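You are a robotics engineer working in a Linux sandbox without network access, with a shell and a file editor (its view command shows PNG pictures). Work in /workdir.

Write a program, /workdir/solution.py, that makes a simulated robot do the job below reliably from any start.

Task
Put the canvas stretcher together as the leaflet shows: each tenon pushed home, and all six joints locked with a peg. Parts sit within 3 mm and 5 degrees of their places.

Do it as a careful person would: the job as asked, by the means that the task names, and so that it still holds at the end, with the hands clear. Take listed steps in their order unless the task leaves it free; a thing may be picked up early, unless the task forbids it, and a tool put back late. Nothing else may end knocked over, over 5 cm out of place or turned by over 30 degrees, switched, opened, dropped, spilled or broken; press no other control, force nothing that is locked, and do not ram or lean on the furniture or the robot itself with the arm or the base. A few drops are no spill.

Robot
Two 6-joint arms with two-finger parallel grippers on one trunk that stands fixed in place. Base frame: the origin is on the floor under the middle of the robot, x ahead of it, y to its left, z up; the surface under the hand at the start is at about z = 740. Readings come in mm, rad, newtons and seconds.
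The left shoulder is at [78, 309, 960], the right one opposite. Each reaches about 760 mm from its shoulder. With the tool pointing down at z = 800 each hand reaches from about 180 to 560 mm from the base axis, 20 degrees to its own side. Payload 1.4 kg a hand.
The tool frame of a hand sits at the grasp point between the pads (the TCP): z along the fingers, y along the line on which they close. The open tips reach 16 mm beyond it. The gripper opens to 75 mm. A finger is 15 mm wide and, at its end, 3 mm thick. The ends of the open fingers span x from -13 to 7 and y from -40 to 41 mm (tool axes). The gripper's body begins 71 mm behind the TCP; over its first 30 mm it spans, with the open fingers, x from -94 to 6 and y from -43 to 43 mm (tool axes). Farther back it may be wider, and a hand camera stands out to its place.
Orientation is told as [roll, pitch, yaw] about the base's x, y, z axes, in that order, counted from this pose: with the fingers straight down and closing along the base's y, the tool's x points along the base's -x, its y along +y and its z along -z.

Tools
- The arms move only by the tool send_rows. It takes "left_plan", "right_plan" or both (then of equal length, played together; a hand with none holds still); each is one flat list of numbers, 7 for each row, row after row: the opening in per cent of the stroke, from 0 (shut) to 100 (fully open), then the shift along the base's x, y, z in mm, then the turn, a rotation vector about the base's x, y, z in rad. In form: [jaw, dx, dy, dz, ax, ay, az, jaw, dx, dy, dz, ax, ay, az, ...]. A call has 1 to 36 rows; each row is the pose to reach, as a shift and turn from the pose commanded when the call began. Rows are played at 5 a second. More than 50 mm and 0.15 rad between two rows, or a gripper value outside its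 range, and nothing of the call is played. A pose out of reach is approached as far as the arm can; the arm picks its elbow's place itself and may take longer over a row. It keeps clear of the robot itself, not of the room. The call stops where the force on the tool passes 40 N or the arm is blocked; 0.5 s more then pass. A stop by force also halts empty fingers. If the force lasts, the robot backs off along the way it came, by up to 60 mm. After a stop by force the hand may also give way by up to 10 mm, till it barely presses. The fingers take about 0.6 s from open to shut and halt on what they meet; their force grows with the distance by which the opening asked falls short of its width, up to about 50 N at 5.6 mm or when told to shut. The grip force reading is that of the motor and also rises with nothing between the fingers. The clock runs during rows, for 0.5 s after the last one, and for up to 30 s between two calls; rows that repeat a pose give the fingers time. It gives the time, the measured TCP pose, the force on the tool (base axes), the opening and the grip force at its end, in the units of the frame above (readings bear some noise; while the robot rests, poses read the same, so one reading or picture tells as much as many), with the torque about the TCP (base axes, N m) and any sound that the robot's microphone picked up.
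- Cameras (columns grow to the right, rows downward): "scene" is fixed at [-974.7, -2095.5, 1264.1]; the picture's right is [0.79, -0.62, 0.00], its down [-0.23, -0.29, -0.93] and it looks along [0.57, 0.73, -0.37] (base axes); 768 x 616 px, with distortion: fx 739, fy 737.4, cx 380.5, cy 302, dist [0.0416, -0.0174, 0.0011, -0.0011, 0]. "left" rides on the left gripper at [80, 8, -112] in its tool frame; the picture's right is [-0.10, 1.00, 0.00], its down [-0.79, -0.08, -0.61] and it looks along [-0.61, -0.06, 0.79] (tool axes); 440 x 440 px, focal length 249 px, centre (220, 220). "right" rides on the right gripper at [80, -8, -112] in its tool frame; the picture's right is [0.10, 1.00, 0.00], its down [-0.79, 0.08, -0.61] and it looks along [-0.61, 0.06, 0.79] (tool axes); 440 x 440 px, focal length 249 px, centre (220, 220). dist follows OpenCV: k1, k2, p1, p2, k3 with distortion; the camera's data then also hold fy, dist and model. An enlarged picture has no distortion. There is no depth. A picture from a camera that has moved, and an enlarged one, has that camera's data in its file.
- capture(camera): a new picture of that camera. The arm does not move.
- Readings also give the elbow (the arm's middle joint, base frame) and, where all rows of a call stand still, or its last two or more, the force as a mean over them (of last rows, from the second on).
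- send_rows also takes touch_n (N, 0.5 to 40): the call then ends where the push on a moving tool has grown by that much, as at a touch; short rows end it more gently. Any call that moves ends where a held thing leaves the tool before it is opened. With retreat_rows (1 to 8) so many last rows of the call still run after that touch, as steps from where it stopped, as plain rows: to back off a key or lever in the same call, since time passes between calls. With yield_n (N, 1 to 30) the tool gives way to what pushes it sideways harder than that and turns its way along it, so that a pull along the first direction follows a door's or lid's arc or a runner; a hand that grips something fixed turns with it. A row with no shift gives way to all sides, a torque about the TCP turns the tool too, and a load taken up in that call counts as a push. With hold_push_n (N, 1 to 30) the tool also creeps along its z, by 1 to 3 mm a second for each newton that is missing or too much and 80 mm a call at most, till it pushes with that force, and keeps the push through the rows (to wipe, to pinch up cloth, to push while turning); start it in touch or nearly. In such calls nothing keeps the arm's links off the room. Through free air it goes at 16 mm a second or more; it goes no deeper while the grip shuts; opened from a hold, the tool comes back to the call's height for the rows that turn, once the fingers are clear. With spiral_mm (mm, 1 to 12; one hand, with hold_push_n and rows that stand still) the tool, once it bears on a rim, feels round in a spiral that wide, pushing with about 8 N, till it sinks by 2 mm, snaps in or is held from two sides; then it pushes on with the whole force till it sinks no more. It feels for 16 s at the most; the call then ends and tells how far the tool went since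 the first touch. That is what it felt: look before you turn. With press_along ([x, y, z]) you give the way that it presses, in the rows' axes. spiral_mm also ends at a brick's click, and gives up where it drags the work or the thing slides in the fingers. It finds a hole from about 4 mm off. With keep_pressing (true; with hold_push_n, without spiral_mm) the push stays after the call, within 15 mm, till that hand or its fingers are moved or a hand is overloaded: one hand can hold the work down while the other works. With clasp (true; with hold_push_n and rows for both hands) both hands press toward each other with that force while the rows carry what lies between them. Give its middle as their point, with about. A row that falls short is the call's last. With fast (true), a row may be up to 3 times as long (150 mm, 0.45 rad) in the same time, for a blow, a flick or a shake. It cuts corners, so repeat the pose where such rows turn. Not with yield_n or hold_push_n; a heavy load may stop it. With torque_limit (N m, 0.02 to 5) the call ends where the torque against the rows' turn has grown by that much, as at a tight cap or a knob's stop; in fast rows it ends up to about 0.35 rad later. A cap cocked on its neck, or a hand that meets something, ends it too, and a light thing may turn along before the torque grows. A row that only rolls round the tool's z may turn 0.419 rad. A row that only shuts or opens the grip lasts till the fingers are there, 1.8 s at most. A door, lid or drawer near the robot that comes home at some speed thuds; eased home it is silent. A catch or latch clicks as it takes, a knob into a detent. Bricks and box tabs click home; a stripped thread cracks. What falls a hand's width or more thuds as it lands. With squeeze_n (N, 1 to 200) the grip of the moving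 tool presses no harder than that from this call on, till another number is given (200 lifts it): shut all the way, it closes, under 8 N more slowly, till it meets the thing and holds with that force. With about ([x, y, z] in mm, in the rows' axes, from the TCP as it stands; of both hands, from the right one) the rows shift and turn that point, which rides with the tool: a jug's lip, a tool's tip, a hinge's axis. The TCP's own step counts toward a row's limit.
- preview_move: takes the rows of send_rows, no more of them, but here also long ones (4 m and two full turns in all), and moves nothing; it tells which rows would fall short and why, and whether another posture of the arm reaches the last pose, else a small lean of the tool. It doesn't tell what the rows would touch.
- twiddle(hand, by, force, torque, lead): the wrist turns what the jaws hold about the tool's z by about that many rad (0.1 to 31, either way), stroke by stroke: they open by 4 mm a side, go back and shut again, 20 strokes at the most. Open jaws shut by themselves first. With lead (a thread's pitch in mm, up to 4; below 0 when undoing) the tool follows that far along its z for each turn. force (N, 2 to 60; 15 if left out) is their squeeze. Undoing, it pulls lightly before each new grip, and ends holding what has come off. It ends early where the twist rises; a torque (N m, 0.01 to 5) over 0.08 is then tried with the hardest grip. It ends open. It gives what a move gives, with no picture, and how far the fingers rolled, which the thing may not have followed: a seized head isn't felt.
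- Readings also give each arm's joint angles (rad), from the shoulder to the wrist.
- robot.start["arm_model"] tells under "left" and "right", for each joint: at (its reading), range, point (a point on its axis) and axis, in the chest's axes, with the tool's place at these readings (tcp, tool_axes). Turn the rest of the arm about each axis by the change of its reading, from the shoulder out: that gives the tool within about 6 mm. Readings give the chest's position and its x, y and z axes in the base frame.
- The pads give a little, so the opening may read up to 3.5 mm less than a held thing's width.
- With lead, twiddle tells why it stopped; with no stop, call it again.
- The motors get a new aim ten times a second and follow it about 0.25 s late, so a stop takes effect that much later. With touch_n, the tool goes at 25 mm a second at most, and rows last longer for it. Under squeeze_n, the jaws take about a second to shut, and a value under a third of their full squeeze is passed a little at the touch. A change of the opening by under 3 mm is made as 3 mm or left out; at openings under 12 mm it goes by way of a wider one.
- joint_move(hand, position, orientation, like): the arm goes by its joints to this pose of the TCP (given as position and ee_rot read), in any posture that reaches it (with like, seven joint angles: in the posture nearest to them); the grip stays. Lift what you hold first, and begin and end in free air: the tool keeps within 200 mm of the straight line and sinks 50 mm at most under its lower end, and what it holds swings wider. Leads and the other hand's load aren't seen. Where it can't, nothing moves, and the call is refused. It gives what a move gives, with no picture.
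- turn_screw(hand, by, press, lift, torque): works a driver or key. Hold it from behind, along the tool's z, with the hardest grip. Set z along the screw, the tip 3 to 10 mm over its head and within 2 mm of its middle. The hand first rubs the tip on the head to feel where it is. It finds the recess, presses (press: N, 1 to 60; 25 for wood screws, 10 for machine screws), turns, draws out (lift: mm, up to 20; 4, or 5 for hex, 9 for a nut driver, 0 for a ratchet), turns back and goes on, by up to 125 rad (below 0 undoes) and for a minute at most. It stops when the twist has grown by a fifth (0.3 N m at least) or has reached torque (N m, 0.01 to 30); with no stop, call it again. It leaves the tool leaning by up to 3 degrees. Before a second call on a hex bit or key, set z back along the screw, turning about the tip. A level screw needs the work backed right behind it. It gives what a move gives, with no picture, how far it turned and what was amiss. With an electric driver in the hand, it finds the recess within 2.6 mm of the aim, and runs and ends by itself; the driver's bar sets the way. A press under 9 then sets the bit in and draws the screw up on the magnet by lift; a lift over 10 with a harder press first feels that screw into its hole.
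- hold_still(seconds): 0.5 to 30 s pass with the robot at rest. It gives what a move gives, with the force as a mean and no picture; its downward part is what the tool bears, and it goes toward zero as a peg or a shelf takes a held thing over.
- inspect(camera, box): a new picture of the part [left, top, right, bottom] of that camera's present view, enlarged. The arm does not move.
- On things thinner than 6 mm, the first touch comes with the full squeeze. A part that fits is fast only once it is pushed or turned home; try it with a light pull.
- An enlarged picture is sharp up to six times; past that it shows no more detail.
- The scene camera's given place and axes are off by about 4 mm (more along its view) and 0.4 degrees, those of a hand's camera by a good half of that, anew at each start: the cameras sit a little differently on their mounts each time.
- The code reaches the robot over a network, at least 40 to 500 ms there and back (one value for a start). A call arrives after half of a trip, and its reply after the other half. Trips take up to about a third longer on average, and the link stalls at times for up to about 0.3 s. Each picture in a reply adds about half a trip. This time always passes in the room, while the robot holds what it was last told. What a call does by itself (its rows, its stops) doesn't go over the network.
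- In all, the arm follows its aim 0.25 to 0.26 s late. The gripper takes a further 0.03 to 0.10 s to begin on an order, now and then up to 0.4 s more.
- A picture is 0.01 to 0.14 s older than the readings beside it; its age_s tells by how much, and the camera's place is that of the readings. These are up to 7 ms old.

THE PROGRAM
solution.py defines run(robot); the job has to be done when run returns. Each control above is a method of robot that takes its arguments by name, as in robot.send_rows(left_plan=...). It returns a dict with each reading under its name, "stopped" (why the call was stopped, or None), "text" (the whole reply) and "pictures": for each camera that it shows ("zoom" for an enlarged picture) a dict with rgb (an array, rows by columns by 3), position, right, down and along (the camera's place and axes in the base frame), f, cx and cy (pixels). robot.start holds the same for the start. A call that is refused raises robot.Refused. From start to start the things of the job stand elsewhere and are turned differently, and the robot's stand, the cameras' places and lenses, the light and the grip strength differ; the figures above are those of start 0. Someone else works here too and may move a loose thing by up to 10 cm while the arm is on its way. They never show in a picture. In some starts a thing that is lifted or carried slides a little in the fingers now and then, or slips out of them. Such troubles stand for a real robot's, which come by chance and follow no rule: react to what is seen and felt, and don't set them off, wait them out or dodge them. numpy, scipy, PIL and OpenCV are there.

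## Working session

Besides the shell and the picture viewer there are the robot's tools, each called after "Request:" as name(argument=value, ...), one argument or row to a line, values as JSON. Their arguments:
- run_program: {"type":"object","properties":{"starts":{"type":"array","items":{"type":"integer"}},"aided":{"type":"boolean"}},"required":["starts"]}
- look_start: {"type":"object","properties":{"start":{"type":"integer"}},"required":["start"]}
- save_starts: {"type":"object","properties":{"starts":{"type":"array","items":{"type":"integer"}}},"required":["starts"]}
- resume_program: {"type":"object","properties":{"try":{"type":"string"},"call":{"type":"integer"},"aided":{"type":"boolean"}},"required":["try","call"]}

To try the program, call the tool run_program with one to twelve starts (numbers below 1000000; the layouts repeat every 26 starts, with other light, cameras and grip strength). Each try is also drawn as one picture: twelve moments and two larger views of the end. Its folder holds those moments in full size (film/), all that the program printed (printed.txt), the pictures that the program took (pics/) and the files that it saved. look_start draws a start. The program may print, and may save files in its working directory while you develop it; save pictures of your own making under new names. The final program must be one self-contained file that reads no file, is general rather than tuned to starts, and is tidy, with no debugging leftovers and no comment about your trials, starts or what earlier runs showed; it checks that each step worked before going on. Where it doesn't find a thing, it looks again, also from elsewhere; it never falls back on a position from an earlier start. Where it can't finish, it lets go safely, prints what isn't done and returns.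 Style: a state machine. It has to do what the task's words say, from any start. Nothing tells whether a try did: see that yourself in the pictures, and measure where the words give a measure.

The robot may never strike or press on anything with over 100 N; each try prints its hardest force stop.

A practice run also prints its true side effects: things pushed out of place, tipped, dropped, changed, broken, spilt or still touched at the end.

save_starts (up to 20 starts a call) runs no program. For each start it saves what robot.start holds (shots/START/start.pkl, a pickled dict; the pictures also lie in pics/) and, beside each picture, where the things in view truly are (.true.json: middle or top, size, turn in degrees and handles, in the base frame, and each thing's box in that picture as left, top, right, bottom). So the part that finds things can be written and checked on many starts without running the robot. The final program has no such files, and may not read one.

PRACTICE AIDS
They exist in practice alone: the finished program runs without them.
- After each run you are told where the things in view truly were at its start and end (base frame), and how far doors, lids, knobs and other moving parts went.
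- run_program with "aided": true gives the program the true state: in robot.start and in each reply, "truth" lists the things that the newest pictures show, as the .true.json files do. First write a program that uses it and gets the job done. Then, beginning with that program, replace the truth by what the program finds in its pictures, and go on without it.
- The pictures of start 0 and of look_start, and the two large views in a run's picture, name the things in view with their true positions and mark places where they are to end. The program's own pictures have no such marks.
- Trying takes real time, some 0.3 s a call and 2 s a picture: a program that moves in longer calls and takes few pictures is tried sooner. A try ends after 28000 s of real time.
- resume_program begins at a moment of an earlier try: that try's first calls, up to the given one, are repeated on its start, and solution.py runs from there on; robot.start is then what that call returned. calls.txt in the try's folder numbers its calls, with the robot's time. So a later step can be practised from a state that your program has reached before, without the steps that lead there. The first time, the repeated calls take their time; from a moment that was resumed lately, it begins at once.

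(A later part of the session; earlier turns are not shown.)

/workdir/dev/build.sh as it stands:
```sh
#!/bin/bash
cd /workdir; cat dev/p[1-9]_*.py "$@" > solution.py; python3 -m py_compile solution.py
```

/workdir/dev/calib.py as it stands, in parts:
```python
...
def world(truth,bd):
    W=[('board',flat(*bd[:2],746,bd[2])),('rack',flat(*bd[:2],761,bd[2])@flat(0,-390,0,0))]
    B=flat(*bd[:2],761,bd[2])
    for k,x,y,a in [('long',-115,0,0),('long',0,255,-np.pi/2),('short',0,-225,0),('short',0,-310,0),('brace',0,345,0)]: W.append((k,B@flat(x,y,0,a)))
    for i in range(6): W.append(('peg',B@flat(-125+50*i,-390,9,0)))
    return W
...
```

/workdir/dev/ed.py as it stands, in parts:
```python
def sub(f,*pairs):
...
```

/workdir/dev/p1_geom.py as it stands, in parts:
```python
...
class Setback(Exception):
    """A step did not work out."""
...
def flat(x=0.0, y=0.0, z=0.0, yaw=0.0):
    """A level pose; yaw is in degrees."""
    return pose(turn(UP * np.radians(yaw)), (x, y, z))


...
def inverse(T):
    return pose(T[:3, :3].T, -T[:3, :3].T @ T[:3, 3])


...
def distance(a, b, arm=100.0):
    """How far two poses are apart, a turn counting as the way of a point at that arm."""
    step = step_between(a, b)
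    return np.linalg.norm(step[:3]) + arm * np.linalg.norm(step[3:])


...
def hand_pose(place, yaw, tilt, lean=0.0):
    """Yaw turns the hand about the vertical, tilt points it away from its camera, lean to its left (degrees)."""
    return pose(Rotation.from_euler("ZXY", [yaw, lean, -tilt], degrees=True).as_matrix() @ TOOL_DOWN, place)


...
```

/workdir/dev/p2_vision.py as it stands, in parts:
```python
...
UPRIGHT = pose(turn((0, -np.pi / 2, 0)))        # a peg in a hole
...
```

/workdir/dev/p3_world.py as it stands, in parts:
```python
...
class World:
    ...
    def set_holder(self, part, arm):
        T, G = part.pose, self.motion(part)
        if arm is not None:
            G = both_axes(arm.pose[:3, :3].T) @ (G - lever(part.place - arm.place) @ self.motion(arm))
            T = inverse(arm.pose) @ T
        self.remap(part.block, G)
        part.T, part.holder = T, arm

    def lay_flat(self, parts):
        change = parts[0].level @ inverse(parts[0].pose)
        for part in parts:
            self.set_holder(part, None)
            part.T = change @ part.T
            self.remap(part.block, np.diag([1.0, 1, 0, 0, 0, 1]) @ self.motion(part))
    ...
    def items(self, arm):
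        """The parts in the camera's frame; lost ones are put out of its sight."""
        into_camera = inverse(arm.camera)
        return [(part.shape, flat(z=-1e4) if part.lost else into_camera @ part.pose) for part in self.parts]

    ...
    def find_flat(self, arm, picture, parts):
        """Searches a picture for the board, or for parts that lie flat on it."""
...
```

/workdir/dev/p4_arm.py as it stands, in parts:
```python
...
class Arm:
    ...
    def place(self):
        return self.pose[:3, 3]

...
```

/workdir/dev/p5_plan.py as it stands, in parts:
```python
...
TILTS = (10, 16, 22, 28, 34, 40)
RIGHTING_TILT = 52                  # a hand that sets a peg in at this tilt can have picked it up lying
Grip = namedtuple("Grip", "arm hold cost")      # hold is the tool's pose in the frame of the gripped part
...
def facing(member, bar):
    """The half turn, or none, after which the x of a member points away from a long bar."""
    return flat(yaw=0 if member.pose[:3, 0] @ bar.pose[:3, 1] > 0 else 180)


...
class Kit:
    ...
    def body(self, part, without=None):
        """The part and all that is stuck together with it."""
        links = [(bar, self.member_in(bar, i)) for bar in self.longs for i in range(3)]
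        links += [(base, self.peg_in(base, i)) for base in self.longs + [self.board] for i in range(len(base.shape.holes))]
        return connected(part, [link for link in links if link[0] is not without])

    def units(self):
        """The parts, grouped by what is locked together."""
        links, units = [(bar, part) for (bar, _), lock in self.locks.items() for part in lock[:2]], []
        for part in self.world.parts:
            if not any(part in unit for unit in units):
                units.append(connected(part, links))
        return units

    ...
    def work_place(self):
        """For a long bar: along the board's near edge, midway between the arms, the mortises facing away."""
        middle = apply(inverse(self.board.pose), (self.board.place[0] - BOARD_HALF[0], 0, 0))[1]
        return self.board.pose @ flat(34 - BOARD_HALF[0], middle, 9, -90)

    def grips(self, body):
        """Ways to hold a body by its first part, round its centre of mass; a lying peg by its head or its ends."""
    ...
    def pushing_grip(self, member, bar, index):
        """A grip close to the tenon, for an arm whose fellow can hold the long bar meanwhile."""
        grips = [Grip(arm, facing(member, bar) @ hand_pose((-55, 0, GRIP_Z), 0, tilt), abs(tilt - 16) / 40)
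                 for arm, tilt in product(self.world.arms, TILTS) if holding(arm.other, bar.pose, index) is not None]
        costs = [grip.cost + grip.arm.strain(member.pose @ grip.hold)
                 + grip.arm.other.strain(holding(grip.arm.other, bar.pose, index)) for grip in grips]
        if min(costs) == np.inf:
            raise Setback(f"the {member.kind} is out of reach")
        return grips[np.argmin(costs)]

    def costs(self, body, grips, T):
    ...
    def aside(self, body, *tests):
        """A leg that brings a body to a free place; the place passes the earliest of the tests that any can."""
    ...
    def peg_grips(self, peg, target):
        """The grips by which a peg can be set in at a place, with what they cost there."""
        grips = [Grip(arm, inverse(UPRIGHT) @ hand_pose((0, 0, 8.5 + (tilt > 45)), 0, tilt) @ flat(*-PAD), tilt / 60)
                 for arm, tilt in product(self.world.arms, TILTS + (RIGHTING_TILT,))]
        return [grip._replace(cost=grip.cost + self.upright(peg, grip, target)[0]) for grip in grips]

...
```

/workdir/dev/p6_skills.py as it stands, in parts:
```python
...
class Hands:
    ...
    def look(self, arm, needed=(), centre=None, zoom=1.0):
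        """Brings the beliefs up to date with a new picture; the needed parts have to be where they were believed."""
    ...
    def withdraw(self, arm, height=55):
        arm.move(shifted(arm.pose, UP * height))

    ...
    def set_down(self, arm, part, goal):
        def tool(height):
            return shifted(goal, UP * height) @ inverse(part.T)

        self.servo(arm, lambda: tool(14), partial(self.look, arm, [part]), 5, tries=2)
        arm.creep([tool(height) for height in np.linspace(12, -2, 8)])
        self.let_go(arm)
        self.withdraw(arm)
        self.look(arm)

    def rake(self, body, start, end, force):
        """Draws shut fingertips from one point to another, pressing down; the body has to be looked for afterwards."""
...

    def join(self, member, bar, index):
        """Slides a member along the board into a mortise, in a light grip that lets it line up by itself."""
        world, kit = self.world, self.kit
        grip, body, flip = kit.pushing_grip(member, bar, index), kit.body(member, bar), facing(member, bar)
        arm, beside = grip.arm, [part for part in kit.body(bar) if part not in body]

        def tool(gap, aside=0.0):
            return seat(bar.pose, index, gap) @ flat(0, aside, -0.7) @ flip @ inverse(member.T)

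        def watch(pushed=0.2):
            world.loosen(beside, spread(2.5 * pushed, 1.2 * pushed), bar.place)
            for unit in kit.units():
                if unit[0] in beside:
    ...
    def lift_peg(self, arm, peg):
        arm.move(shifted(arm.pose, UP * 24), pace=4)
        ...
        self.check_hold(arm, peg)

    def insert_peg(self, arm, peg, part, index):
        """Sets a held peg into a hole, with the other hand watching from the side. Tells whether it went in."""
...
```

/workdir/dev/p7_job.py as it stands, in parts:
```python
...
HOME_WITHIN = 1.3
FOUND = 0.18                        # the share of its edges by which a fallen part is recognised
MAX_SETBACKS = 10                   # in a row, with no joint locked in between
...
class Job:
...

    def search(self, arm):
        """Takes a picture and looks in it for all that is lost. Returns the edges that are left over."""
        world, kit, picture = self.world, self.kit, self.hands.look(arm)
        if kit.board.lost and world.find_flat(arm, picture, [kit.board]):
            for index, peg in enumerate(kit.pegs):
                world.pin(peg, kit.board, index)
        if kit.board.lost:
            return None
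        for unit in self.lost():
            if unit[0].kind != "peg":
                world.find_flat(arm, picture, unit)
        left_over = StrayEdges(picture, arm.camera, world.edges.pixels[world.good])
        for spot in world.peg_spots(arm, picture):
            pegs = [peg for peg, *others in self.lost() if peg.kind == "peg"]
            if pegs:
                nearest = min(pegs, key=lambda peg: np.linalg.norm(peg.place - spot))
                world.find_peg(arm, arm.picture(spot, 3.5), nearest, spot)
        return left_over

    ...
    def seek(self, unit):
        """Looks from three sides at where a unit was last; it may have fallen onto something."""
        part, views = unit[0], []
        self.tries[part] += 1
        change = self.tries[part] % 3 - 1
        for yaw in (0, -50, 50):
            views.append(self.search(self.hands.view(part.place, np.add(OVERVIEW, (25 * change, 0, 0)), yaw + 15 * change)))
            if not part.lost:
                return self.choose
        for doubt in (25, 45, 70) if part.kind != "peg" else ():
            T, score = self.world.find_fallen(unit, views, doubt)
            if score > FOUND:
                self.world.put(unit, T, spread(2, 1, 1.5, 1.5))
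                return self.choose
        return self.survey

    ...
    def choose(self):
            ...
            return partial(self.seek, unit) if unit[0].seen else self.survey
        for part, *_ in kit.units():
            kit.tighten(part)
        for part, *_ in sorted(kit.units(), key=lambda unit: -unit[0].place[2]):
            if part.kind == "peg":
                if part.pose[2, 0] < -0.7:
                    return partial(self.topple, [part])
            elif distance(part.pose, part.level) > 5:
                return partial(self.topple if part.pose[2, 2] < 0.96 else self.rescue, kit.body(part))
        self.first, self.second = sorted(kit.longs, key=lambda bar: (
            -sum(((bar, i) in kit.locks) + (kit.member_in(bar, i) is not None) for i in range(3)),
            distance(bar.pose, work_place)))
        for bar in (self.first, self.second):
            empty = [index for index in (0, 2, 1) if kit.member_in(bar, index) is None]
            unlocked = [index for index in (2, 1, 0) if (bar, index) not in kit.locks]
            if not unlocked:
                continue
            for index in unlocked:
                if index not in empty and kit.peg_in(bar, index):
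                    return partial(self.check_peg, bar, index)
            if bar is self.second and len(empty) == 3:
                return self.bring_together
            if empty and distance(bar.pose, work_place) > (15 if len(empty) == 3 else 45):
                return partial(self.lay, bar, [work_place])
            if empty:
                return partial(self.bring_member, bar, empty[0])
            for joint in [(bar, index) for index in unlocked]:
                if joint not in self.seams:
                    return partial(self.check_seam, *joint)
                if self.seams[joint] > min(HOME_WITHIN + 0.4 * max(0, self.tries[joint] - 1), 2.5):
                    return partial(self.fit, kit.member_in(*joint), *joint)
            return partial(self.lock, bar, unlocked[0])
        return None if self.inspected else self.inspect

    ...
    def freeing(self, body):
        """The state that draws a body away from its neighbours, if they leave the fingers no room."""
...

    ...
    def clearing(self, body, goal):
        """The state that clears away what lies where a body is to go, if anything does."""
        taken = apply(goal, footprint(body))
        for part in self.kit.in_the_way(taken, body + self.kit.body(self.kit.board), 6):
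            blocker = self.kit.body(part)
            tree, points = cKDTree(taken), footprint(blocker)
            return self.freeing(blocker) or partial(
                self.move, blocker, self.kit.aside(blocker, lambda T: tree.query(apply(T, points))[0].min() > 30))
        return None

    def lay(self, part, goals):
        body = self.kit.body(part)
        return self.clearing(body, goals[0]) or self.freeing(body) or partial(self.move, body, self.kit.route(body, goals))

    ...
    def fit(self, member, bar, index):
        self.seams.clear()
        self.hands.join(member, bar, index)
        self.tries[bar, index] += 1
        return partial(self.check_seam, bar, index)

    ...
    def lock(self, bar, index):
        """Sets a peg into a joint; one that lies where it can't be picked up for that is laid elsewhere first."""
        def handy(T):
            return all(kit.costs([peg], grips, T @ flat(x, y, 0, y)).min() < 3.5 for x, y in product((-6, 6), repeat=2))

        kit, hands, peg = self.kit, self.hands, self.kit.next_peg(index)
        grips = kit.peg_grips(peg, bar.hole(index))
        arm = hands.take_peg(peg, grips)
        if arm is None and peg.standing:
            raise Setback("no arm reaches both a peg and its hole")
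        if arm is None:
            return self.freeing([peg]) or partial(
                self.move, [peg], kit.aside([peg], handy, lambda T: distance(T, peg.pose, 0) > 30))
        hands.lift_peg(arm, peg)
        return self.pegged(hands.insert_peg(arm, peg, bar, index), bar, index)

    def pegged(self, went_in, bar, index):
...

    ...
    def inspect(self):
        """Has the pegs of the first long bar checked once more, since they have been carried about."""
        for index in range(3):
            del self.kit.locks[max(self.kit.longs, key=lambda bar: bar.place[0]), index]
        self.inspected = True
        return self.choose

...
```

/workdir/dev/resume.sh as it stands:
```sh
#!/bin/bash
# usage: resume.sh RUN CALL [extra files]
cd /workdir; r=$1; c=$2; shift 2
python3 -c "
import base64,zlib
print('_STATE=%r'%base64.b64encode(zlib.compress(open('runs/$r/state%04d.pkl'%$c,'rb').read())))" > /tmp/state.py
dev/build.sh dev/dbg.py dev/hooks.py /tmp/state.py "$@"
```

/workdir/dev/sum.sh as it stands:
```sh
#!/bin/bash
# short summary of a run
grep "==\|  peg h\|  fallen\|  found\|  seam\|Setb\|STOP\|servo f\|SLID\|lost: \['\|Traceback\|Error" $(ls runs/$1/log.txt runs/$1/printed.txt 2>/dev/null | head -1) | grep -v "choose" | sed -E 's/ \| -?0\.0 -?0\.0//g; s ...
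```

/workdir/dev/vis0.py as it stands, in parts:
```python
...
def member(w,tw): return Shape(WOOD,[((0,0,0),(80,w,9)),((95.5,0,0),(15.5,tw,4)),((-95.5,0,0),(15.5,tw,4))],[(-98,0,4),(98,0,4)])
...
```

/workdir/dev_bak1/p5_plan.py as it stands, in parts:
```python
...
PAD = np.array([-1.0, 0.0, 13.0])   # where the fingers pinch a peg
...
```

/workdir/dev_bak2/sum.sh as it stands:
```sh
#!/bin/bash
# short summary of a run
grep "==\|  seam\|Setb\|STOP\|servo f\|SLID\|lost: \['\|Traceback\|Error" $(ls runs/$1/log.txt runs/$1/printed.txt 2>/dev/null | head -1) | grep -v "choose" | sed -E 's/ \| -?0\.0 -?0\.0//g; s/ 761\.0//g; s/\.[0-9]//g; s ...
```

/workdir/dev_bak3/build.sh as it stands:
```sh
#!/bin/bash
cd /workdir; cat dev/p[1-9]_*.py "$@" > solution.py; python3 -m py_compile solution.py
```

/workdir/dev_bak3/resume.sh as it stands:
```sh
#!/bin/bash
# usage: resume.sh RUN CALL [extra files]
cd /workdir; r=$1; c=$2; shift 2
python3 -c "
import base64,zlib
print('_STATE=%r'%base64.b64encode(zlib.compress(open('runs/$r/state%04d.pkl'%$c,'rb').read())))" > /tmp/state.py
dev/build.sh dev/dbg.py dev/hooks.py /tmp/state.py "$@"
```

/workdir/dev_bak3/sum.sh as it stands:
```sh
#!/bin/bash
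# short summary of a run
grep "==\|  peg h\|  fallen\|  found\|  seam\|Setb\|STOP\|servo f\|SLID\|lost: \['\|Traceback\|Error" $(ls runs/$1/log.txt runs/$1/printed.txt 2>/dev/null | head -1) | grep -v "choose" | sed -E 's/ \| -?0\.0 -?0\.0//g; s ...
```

```bash
cd /workdir && python3 - <<'E'
import sys; sys.path.insert(0,'dev')
from ed import sub
sub('p5_plan.py',
('''    def units(self):''','''    def load(self, part):
        """The body that a part belongs to, beginning with the part to carry it by: the brace, if that is in it."""
        return self.body(self.members[2] if self.members[2] in self.body(part) else part)

    def units(self):'''),
('''        """A grip close to the tenon, for an arm whose fellow can hold the long bar meanwhile."""''',
 '''        """A grip close to the tenon, for an arm whose fellow can hold the long bar meanwhile; None if out of reach."""'''),
('''        if min(costs) == np.inf:
            raise Setback(f"the {member.kind} is out of reach")
        return grips[np.argmin(costs)]
''','''        return grips[np.argmin(costs)] if min(costs) < np.inf else None
'''),
('''        grips = [Grip(arm, inverse(UPRIGHT) @ hand_pose((0, 0, 8.5 + (tilt > 45)), 0, tilt) @ flat(*-PAD), tilt / 60)
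                 for arm, tilt in product(self.world.arms, TILTS + (RIGHTING_TILT,))]''',
'''        grips = [Grip(arm, inverse(UPRIGHT) @ hand_pose((0, 0, 8.5 + (tilt > 45)), 0, tilt) @ flat(*-PAD), tilt / 60)
                 for arm, tilt in product(self.world.arms, (RIGHTING_TILT, *(TILTS if peg.standing else ())))]'''))
sub('p6_skills.py',
('''    def join(self, member, bar, index):''','''    def join(self, grip, member, bar, index):'''),
('''        grip, body, flip = kit.pushing_grip(member, bar, index), kit.body(member, bar), facing(member, bar)
''','''        body, flip = kit.body(member, bar), facing(member, bar)
'''))
sub('p7_job.py',
('''            if unit[0].kind != "peg":
                world.find_flat(arm, picture, unit)
''','''            if unit[0].kind != "peg" and world.find_flat(arm, picture, unit):
                self.distrust(unit)
'''),
('''    def search(self, arm):''','''    def distrust(self, parts):
        """Has the joints of these parts checked anew; a fall can shake a peg out."""
        self.kit.locks = {joint: lock for joint, lock in self.kit.locks.items() if joint[0] not in parts}
        self.seams.clear()

    def search(self, arm):'''),
('''        for doubt in (25, 45, 70) if part.kind != "peg" else ():''','''        self.distrust(unit)
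        for doubt in (25, 45, 70) if part.kind != "peg" else ():'''),
('''else self.rescue, kit.body(part))''','''else self.rescue, kit.load(part))'''),
('''            if empty and distance(bar.pose, work_place) > (15 if len(empty) == 3 else 45):
                return partial(self.lay, bar, [work_place])''','''            if empty and distance(bar.pose, work_place) > (15 if len(empty) == 3 else AT_WORK):
                return partial(self.lay, bar, [work_place])'''),
('''                if self.seams[joint] > min(HOME_WITHIN + 0.4 * max(0, self.tries[joint] - 1), 2.5):
''','''                allowed = HOME_WITHIN + 0.4 * max(0, self.tries[joint] - 1)
                if self.seams[joint] > min(allowed if distance(bar.pose, work_place) < AT_WORK else np.inf, DRAWN_UP):
'''),
('''FOUND = 0.18''','''DRAWN_UP = 2.5                      # a peg closes a gap this wide by itself
AT_WORK = 45                        # a long bar this near to the work place is in good reach of both arms
FOUND = 0.18'''),
('''            blocker = self.kit.body(part)
''','''            blocker = self.kit.load(part)
'''),
('''        body = self.kit.body(part)
        return self.clearing(body, goals[0])''','''        body = self.kit.load(part)
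        goals = [T @ inverse(part.pose) @ body[0].pose for T in goals]
        return self.clearing(body, goals[0])'''),
('''        self.seams.clear()
        self.hands.join(member, bar, index)
''','''        grip = self.kit.pushing_grip(member, bar, index)
        if grip is None:
            return partial(self.lay, bar, [self.kit.work_place()])
        self.seams.clear()
        self.hands.join(grip, member, bar, index)
'''),
(('''        if arm is None and peg.standing:''','''        return self.pegged(hands.insert_peg(arm, peg, bar, index), bar, index)
'''),'''        if arm is not None:
            hands.lift_peg(arm, peg)
            return self.pegged(hands.insert_peg(arm, peg, bar, index), bar, index)
        if distance(bar.pose, kit.work_place()) > AT_WORK and (peg.standing or min(grip.cost for grip in grips) == np.inf):
            return partial(self.lay, bar, [kit.work_place()])
        if kit.body(peg) != [peg]:
            raise Setback("no arm reaches both a peg and its hole")
        if peg.standing:
            return partial(self.topple, [peg])
        return self.freeing([peg]) or partial(self.move, [peg], kit.aside([peg], handy, lambda T: distance(T, peg.pose, 0) > 30))
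'''),
('''        for index in range(3):
            del self.kit.locks[max(self.kit.longs, key=lambda bar: bar.place[0]), index]
''','''        self.distrust([max(self.kit.longs, key=lambda bar: bar.place[0])])
'''))
E
sed -n '/def lock/,/def pegged/p' dev/p7_job.py; cat dev/ed.py; grep -n "== call" runs/035_start1/log.txt | sed -n '/call 3[89][0-9]/,/call 45/p' | cut -c1-220
```

```text
    def lock(self, bar, index):
        """Sets a peg into a joint; one that lies where it can't be picked up for that is laid elsewhere first."""
        def handy(T):
            return all(kit.costs([peg], grips, T @ flat(x, y, 0, y)).min() < 3.5 for x, y in product((-6, 6), repeat=2))

        kit, hands, peg = self.kit, self.hands, self.kit.next_peg(index)
        grips = kit.peg_grips(peg, bar.hole(index))
        arm = hands.take_peg(peg, grips)
        if arm is not None:
            hands.lift_peg(arm, peg)
            return self.pegged(hands.insert_peg(arm, peg, bar, index), bar, index)
        if distance(bar.pose, kit.work_place()) > AT_WORK and (peg.standing or min(grip.cost for grip in grips) == np.inf):
            return partial(self.lay, bar, [kit.work_place()])
        if kit.body(peg) != [peg]:
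            raise Setback("no arm reaches both a peg and its hole")
        if peg.standing:
            return partial(self.topple, [peg])
        return self.freeing([peg]) or partial(self.move, [peg], kit.aside([peg], handy, lambda T: distance(T, peg.pose, 0) > 30))
        return self.pegged(hands.insert_peg(arm, peg, bar, index), bar, index)

    def pegged(self, went_in, bar, index):
def sub(f,*pairs):
    f='/workdir/dev/'+f; s=open(f).read()
    for a,b in pairs:
        if isinstance(a,tuple):
            i=s.index(a[0]); j=s.index(a[1],i) if a[1] else len(s); s=s[:i]+b+s[j:]
        else:
            assert s.count(a)==1,(f,a,s.count(a)); s=s.replace(a,b)
    open(f,'w').write(s)
287:== call 392 t 826 choose L1[441.8 -6.4 761.0 | 0.0 0.0 -91.8] gaps 0.7 0.2 -0.1 pegs 0.2 0.0 0.0
288:== call 392 t 826 check_peg L1[441.8 -6.4 761.0 | 0.0 0.0 -91.8] 0
292:== call 396 t 838 choose L1[441.9 -7.2 761.0 | 0.0 -0.0 -91.8] gaps 0.5 -0.0 0.1 pegs -0.2 0.0 -0.0
293:== call 396 t 838 lay br5[541.9 -10.5 761.0 | -0.0 -0.0 -1.8] [586.5 -5.6 761.0 | -0.0 0.0 178.2]
294:== call 396 t 838 move br5+6[541.9 -10.5 761.0 | -0.0 -0.0 -1.8] right hold [-42.1 0.0 10.5 | 180.0 22.0 180.0] -> [522.3 -198.3 761.0 | 0.0 0.0 -91.8]
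304:== call 409 t 873 recover
305:== call 409 t 873 choose L1[523.5 -84.0 761.0 | -0.5 -0.1 -177.1] gaps -0.1 0.1 -0.1 pegs 0.0 0.0 -0.0
306:== call 409 t 873 seek L1+6[523.5 -84.0 761.0 | -0.5 -0.1 -177.1]
310:== call 411 t 879 choose L1[496.3 -57.0 761.0 | 0.0 0.0 -166.4] gaps -0.0 0.1 -0.0 pegs 0.0 0.0 -0.0
311:== call 411 t 879 lay br5[519.8 -154.2 761.0 | 0.0 0.0 -76.4] [586.7 -5.4 761.0 | -0.0 0.0 178.2]
312:== call 411 t 879 move br5+6[519.8 -154.2 761.0 | 0.0 0.0 -76.4] right hold [-12.1 0.0 10.5 | 180.0 40.0 -0.0] -> [586.7 -5.4 761.0 | -0.0 0.0 178.2]
327:== call 434 t 933 choose L1[686.0 -7.3 761.0 | -0.0 -0.0 89.3] gaps 0.0 0.1 -0.0 pegs 0.0 0.0 -0.0
328:== call 434 t 933 lay L2[577.8 295.4 761.0 | -0.0 -0.0 178.1] [442.0 -4.4 761.0 | 0.0 0.0 -90.7]
329:== call 434 t 933 move L2+0[577.8 295.4 761.0 | -0.0 -0.0 178.1] left hold [0.0 0.0 10.5 | 180.0 22.0 -0.0] -> [539.3 321.3 761.0 | -0.0 -0.0 88.0]
339:== call 447 t 968 recover
340:== call 448 t 969 choose L1[685.0 -5.1 761.0 | -0.0 -0.0 89.4] gaps 0.0 0.0 0.0 pegs 0.0 0.0 -0.0
341:== call 448 t 969 seek L2+0[556.4 311.6 761.0 | 0.0 0.0 122.1]
345:== call 450 t 973 choose L1[685.2 -5.5 761.0 | -0.0 -0.0 89.4] gaps 0.0 -0.0 -0.1 pegs 0.0 0.0 -0.0
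```

```bash
cd /workdir && python3 - <<'E'
import sys; sys.path.insert(0,'dev')
from ed import sub
sub('p7_job.py',('''30))
        return self.pegged(hands.insert_peg(arm, peg, bar, index), bar, index)
''','''30))
'''))
E
sed -n 405,412p runs/035_start1/calls.txt | cut -c1-120; dev/resume.sh 035_start1 409
```

```text
405 862.0 s capture
406 866.3 s send_rows
407 866.5 s capture
408 870.6 s send_rows
409 872.8 s send_rows
410 878.9 s send_rows
411 879.1 s capture
412 888.7 s send_rows
```

Request:
resume_program(
  try="035_start1",
  call=409,
  aided=true,
)

```text
start 1: the program ran to its end; ended at 1653 s after 365 calls; force stops 0; side effects: none; picture: runs/036_start1/film.png
truly, at the start (base frame, mm): long stretcher bar middle [451.0, 43.0, 761.0], turned -92.0 degrees; long stretcher bar middle [574.0, 294.0, 761.0], turned 178.0 degrees; short stretcher bar middle [560.0, -185.0, 761.0], turned -92.0 degrees; short stretcher bar middle [557.0, -270.0, 761.0], turned -92.0 degrees; narrow cross brace middle [576.0, 384.0, 761.0], turned -92.0 degrees; locking peg middle [630.0, -352.0, 768.0], turned -92.0 degrees; locking peg middle [680.0, -354.0, 768.0], turned -92.0 degrees
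truly, at the end (base frame, mm): long stretcher bar middle [640.0, -9.0, 761.0], turned 88.0 degrees; long stretcher bar middle [439.0, -5.0, 761.0], turned -91.0 degrees; short stretcher bar middle [536.0, -136.0, 761.0], turned -91.0 degrees; short stretcher bar middle [542.0, 123.0, 761.0], turned 89.0 degrees; narrow cross brace middle [540.0, -6.0, 761.0], turned 89.0 degrees; locking peg middle [634.0, -138.0, 768.0], turned -103.0 degrees; locking peg middle [637.0, -8.0, 768.0], turned 100.0 degrees; locking peg middle [438.0, -134.0, 768.0], turned -92.0 degrees; locking peg middle [641.0, 121.0, 768.0], turned 77.0 degrees
419 Setback: the peg is not where it was
435 Setback: the peg is not where it was
774 Done: all six joints are closed and locked.
```

```bash
cd /workdir; dev/sum.sh 036_start1 150 | head -50
```

```text
409 t 0 seek L1+6[523 -84 | -0 -0 -177]
     found L1 [496 -57 -166] 279 04
411 t 879 check_peg L1[496 -57 -166] 2
     peg height -0
414 t 886 check_peg L1[496 -56 -166] 1
     peg height -0
417 t 890 check_peg L1[496 -56 -166] 0
   SORTED OUT, lost: ['p6']
Setback: the peg is not where it was
419 t 894 recover
419 t 894 seek p6+0[622 -27 770 ^ 0 0]
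     found p6 [593 -87 758 | 0 2 66] 56 08
422 t 898 check_seam L1[496 -55 -166] 0
     seam 0 believed 1
426 t 910 lock L1[497 -57 -166] 0
426 t 910 move p6+0[592 -89 760 | 1 -0 69] right hold [-0 0 8 | 180 34 180] -> [491 83 759 88]
   SORTED OUT, lost: ['p6']
Setback: the peg is not where it was
435 t 935 recover
436 t 938 seek p6+0[592 -89 760 | 1 1 67]
     found p6 [593 -89 759 | -0 0 66] 59 08
439 t 942 lock L1[497 -58 -166] 0
439 t 942 move p6+0[593 -89 759 | -0 0 66] right o1 t34 f180 -> [491 83 759 88]
458 t 980 lock L1[497 -57 -166] 0
458 t 980 drag p6+0[489 81 756 | 0 0 88] [ -06 -279   0.  ]
467 t 1007 seek p6+0[489 68 759 88]
     found p6 [473 82 759 | 1 0 85] 62 10
470 t 1012 lock L1[497 -57 -166] 0
509 t 1095 check_peg L1[497 -58 -165] 0
     peg height -0
513 t 1107 lay br5[521 -155 -75] [587 -6 178]
513 t 1107 move br5+6[521 -155 -75] right o-12 t40 f-0 -> [587 -6 178]
        servo failed [32 03 5 ] [-04 -14  03] sag [ 94  46 157]
538 t 1163 lay L2[577 295 178] [447 -0 -91]
538 t 1163 move L2+0[577 295 178] left o0 t22 f-0 -> [540 321 88]
558 t 1208 lay L2[542 323 88] [445 1 -91]
558 t 1208 move L2+0[542 323 88] left o-15 t22 f180 -> [445 1 -91]
578 t 1254 fit br5[589 -3 178] L2[444 -0 -91] 1
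        servo failed [ 18 -17 -05] [-01  01 -05] sag [ 18 -12 -15]
625 t 1351 check_seam L2[444 -0 -91] 1
     seam 0 believed 1
629 t 1358 check_seam L2[444 -0 -91] 2
     seam 0 believed 0
632 t 1362 check_seam L2[444 -0 -91] 0
     seam 0 believed 1
636 t 1371 lock L2[444 -0 -91] 2
666 t 1433 check_peg L2[444 -0 -92] 2
     peg height -0
670 t 1441 lock L2[445 -1 -92] 1
        servo failed [08 09 04] [ 02 -04 -01] sag [-05 -04 -03]
```

```bash
cd /workdir && awk '/== call 426 t 910 move/,/== call 470 /' runs/036_start1/log.txt | cut -c1-200 | sed -E 's/ +/ /g'
```

```text
== call 426 t 910 move p6+0[592.9 -89.3 760.1 | 1.4 -0.2 69.4] right hold [-0.6 0.0 8.7 | 180.0 34.0 180.0] -> [491.2 83.5 759.9 | -0.0 -0.0 88.1]
 take p6 right [-0.6 0.0 8.7 | 180.0 34.0 180.0]
 188 R take<carry<move L2:46/0.91(5/0.3) p6:20/0.98(6/0.9)
 189 R take L2:36/0.85(5/0.1) p6:19/0.90(7/0.8)
 190 R take L2:34/0.84(5/0.0) p6:19/0.79(8/0.5)
 SORTED OUT, lost: ['p6']
 191 R take 
Setback: the peg is not where it was
== call 435 t 935 recover
== call 436 t 938 choose L1[497.1 -57.8 761.0 | -0.0 0.0 -166.0] gaps 1.5 0.1 0.1 pegs - 0.0 -0.0
== call 436 t 938 seek p6+0[592.8 -89.5 760.2 | 1.2 1.2 67.5]
 192 R search<seek 
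 found p6 [593.8 -89.9 759.3 | -0.3 0.7 66.7] 59 0.98
== call 439 t 942 choose L1[497.5 -58.3 761.0 | -0.0 0.0 -166.0] gaps 1.0 0.1 0.1 pegs - -0.0 0.0
== call 439 t 942 lock L1[497.5 -58.3 761.0 | -0.0 0.0 -166.0] 0
== call 439 t 942 move p6+0[593.8 -89.9 759.3 | -0.3 0.7 66.7] right hold [1.9 0.0 10.4 | 180.0 34.0 180.0] -> [491.6 83.8 759.9 | -0.0 -0.0 88.1]
 take p6 right [1.9 0.0 10.4 | 180.0 34.0 180.0]
 193 R take<carry<move L2:40/0.90(6/0.3) p6:19/1.00(6/1.0)
 194 R take L2:34/0.71(5/0.1) p6:19/0.81(8/0.7)
 195 R take p6:22/0.64(13/0.5)
 196 R take<carry<move p6:10/0.64(7/0.6)
 gap 14.4 in hand [1.5 0.8 10.3 | -179.9 33.6 179.2]
 197 R check_hold<_c<carry<move p6:9/1.00(7/1.0)
 198 R check_hold<_c<carry<move p6:9/0.79(7/0.7)
 199 R set_down<move p6:9/1.00(7/1.0)
 200 R set_down<move p6:17/0.00(7/0.0)
== call 458 t 980 choose L1[497.3 -57.9 761.0 | -0.0 0.0 -166.2] gaps 0.9 0.1 0.3 pegs - -0.0 -0.0
== call 458 t 980 lock L1[497.3 -57.9 761.0 | -0.0 0.0 -166.2] 0
== call 458 t 980 drag p6+0[489.6 81.4 756.6 | 0.5 0.3 88.2] [ -0.86 -27.99 0. ]
 201 L rake<drag p6:24/0.00(6/0.0)
 202 L rake<drag p6:24/0.00(7/0.0)
== call 467 t 1007 choose L1[497.3 -58.0 761.0 | -0.0 0.0 -166.2] gaps 0.8 -0.0 0.0 pegs - 0.0 0.0
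== call 467 t 1007 seek p6+0[489.2 68.2 759.9 | -0.0 0.0 88.2]
 203 L search<seek 
 found p6 [473.2 82.8 759.2 | 1.1 0.1 85.8] 62 1.00
== call 470 t 1012 choose L1[497.2 -57.8 761.0 | -0.0 0.0 -166.1] gaps 1.0 0.1 0.1 pegs - -0.0 0.0
```

```bash
cd /workdir && python3 - <<'E'
import sys; sys.path.insert(0,'dev')
from ed import sub
sub('p6_skills.py',('''        self.withdraw(arm)
        self.look(arm)

    def rake''','''        self.withdraw(arm)
        self.look(arm, [part])

    def rake'''))
E
cat dev/x6.py
```

```text
# drop experiment: bars
_rng=None; _left=[5]; _k=[0]
_choose=Job.choose
NAMES={'long bar':'long stretcher bar','short bar':'short stretcher bar','brace':'narrow cross brace','peg':'locking peg'}
def _truth(job,part):
    th=_TRUTH.get('last') or []
    th=th['things'] if isinstance(th,dict) else th
    bd=[t for t in th if 'board' in t['name']]
    off=np.r_[job.kit.board.place[:2]-np.array(bd[0]['centre'][:2]),0] if bd else np.zeros(3)
    c=[t for t in th if t['name']==NAMES[part.kind]]
    if not c: return None
    t=min(c,key=lambda t:np.linalg.norm(np.array(t['centre'])+off-part.place))
    return (np.array(t['centre'])+off).round(1).tolist(),t['yaw'],t['tilt'],t['foot_top_z']
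_ff2=World.find_fallen; _JOB=[None]
def _f4(s,parts,views,doubt):
    if doubt==25:
        _k[0]+=1
        with open('fallen%d.pkl'%_k[0],'wb') as f: _P(f).dump((s,parts,views,_TRUTH.get('last')))
        print('X fallen%d'%_k[0],'truth',_truth(_JOB[0],parts[0]))
    T,sc=_ff2(s,parts,views,doubt); print('X   est',doubt,show(T),'%.3f'%sc); return T,sc
World.find_fallen=_f4
def _drop(s):
    global _rng
    kit,hands=s.kit,s.hands
    if _rng is None: _rng=np.random.default_rng(int(abs(s.robot.start['left_position'][0]*1000+s.robot.start['left_ft_force'][0]*100)))
    bars=kit.longs+kit.members
    for _ in range(200):
        part=bars[_rng.choice(5,p=[.12,.13,.22,.23,.3])]; other=bars[_rng.integers(5)]; mode=_rng.choice(['along','cross','edge'],p=[.55,.33,.12])
        if other is part: continue
        if mode=='along': goal=other.pose@flat(_rng.uniform(-40,40),_rng.uniform(-42,42),0,_rng.normal(0,6))
        elif mode=='cross': goal=other.pose@flat(_rng.uniform(-70,70),0,0,_rng.uniform(20,160))@flat(_rng.uniform(-100,100))
        else: goal=kit.board.pose@flat(_rng.uniform(-185,-140),_rng.uniform(-200,200),9,90+_rng.normal(0,15))
        if kit.overhang(apply(goal,footprint([part])),100): continue
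        grips=kit.grips([part]); c=kit.costs([part],grips,part.pose)
        if c.min()==np.inf: return s.freeing([part])
        for g in (goal,goal@flat(yaw=180)):
            cost,grip=kit.best_leg([part],grips,c+np.array([gr.arm.strain(shifted(g@gr.hold,UP*50)) for gr in grips]),part.pose,g)
            if cost<3: break
        else: continue
        _left[0]-=1
        print('X drop',pname(s.world,part),mode,pname(s.world,other),show(g))
        hands.carry([part],Leg(grip,g)); arm=grip.arm
        d=_rng.normal(size=3)*[1,1,0]; d*=15/np.linalg.norm(d)
        arm.move(shifted(arm.pose,-d)); arm.jaw=75
        arm.play([shifted(arm.aim,d*k*0.7) for k in (1,2,3)])
        s.world.lay_flat([part]); part.lost=True; arm.sag=np.zeros(6)
        hands.withdraw(arm,25)
        return s.choose
def _ch2(s):
    _JOB[0]=s
    n=_choose(s); f=getattr(n,'func',n)
    if s.hands.handled: print('X  state',pname(s.world,s.hands.handled[0]),'lost' if s.hands.handled[0].lost else show(s.hands.handled[0].pose),'' if s.hands.handled[0].lost else _truth(s,s.hands.handled[0]))
    if s.lost() or any(distance(p.pose,p.level)>5 for p in s.kit.longs+s.kit.members): return n
    if not s.hands.handled:
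        A=min(s.kit.longs,key=lambda b:abs(b.place[1])); print('X drag from',show(A.pose))
        return partial(s.drag,[A],28*A.pose[:3,1]*np.sign(A.pose[0,1]))
    if _left[0]<=0: return None
    return partial(_drop,s)
Job.choose=_ch2
MAX_SETBACKS=3; MAX_STATES=70
```

```bash
cd /workdir && sed -i "s/    if s.hands.handled: print('X  state'/    if s.hands.handled and not s.hands.handled[0].lost: print('X  state'/" dev/x6.py && dev/build.sh dev/dbg.py dev/hooks.py dev/x6.py
```

```text
(no output)
```

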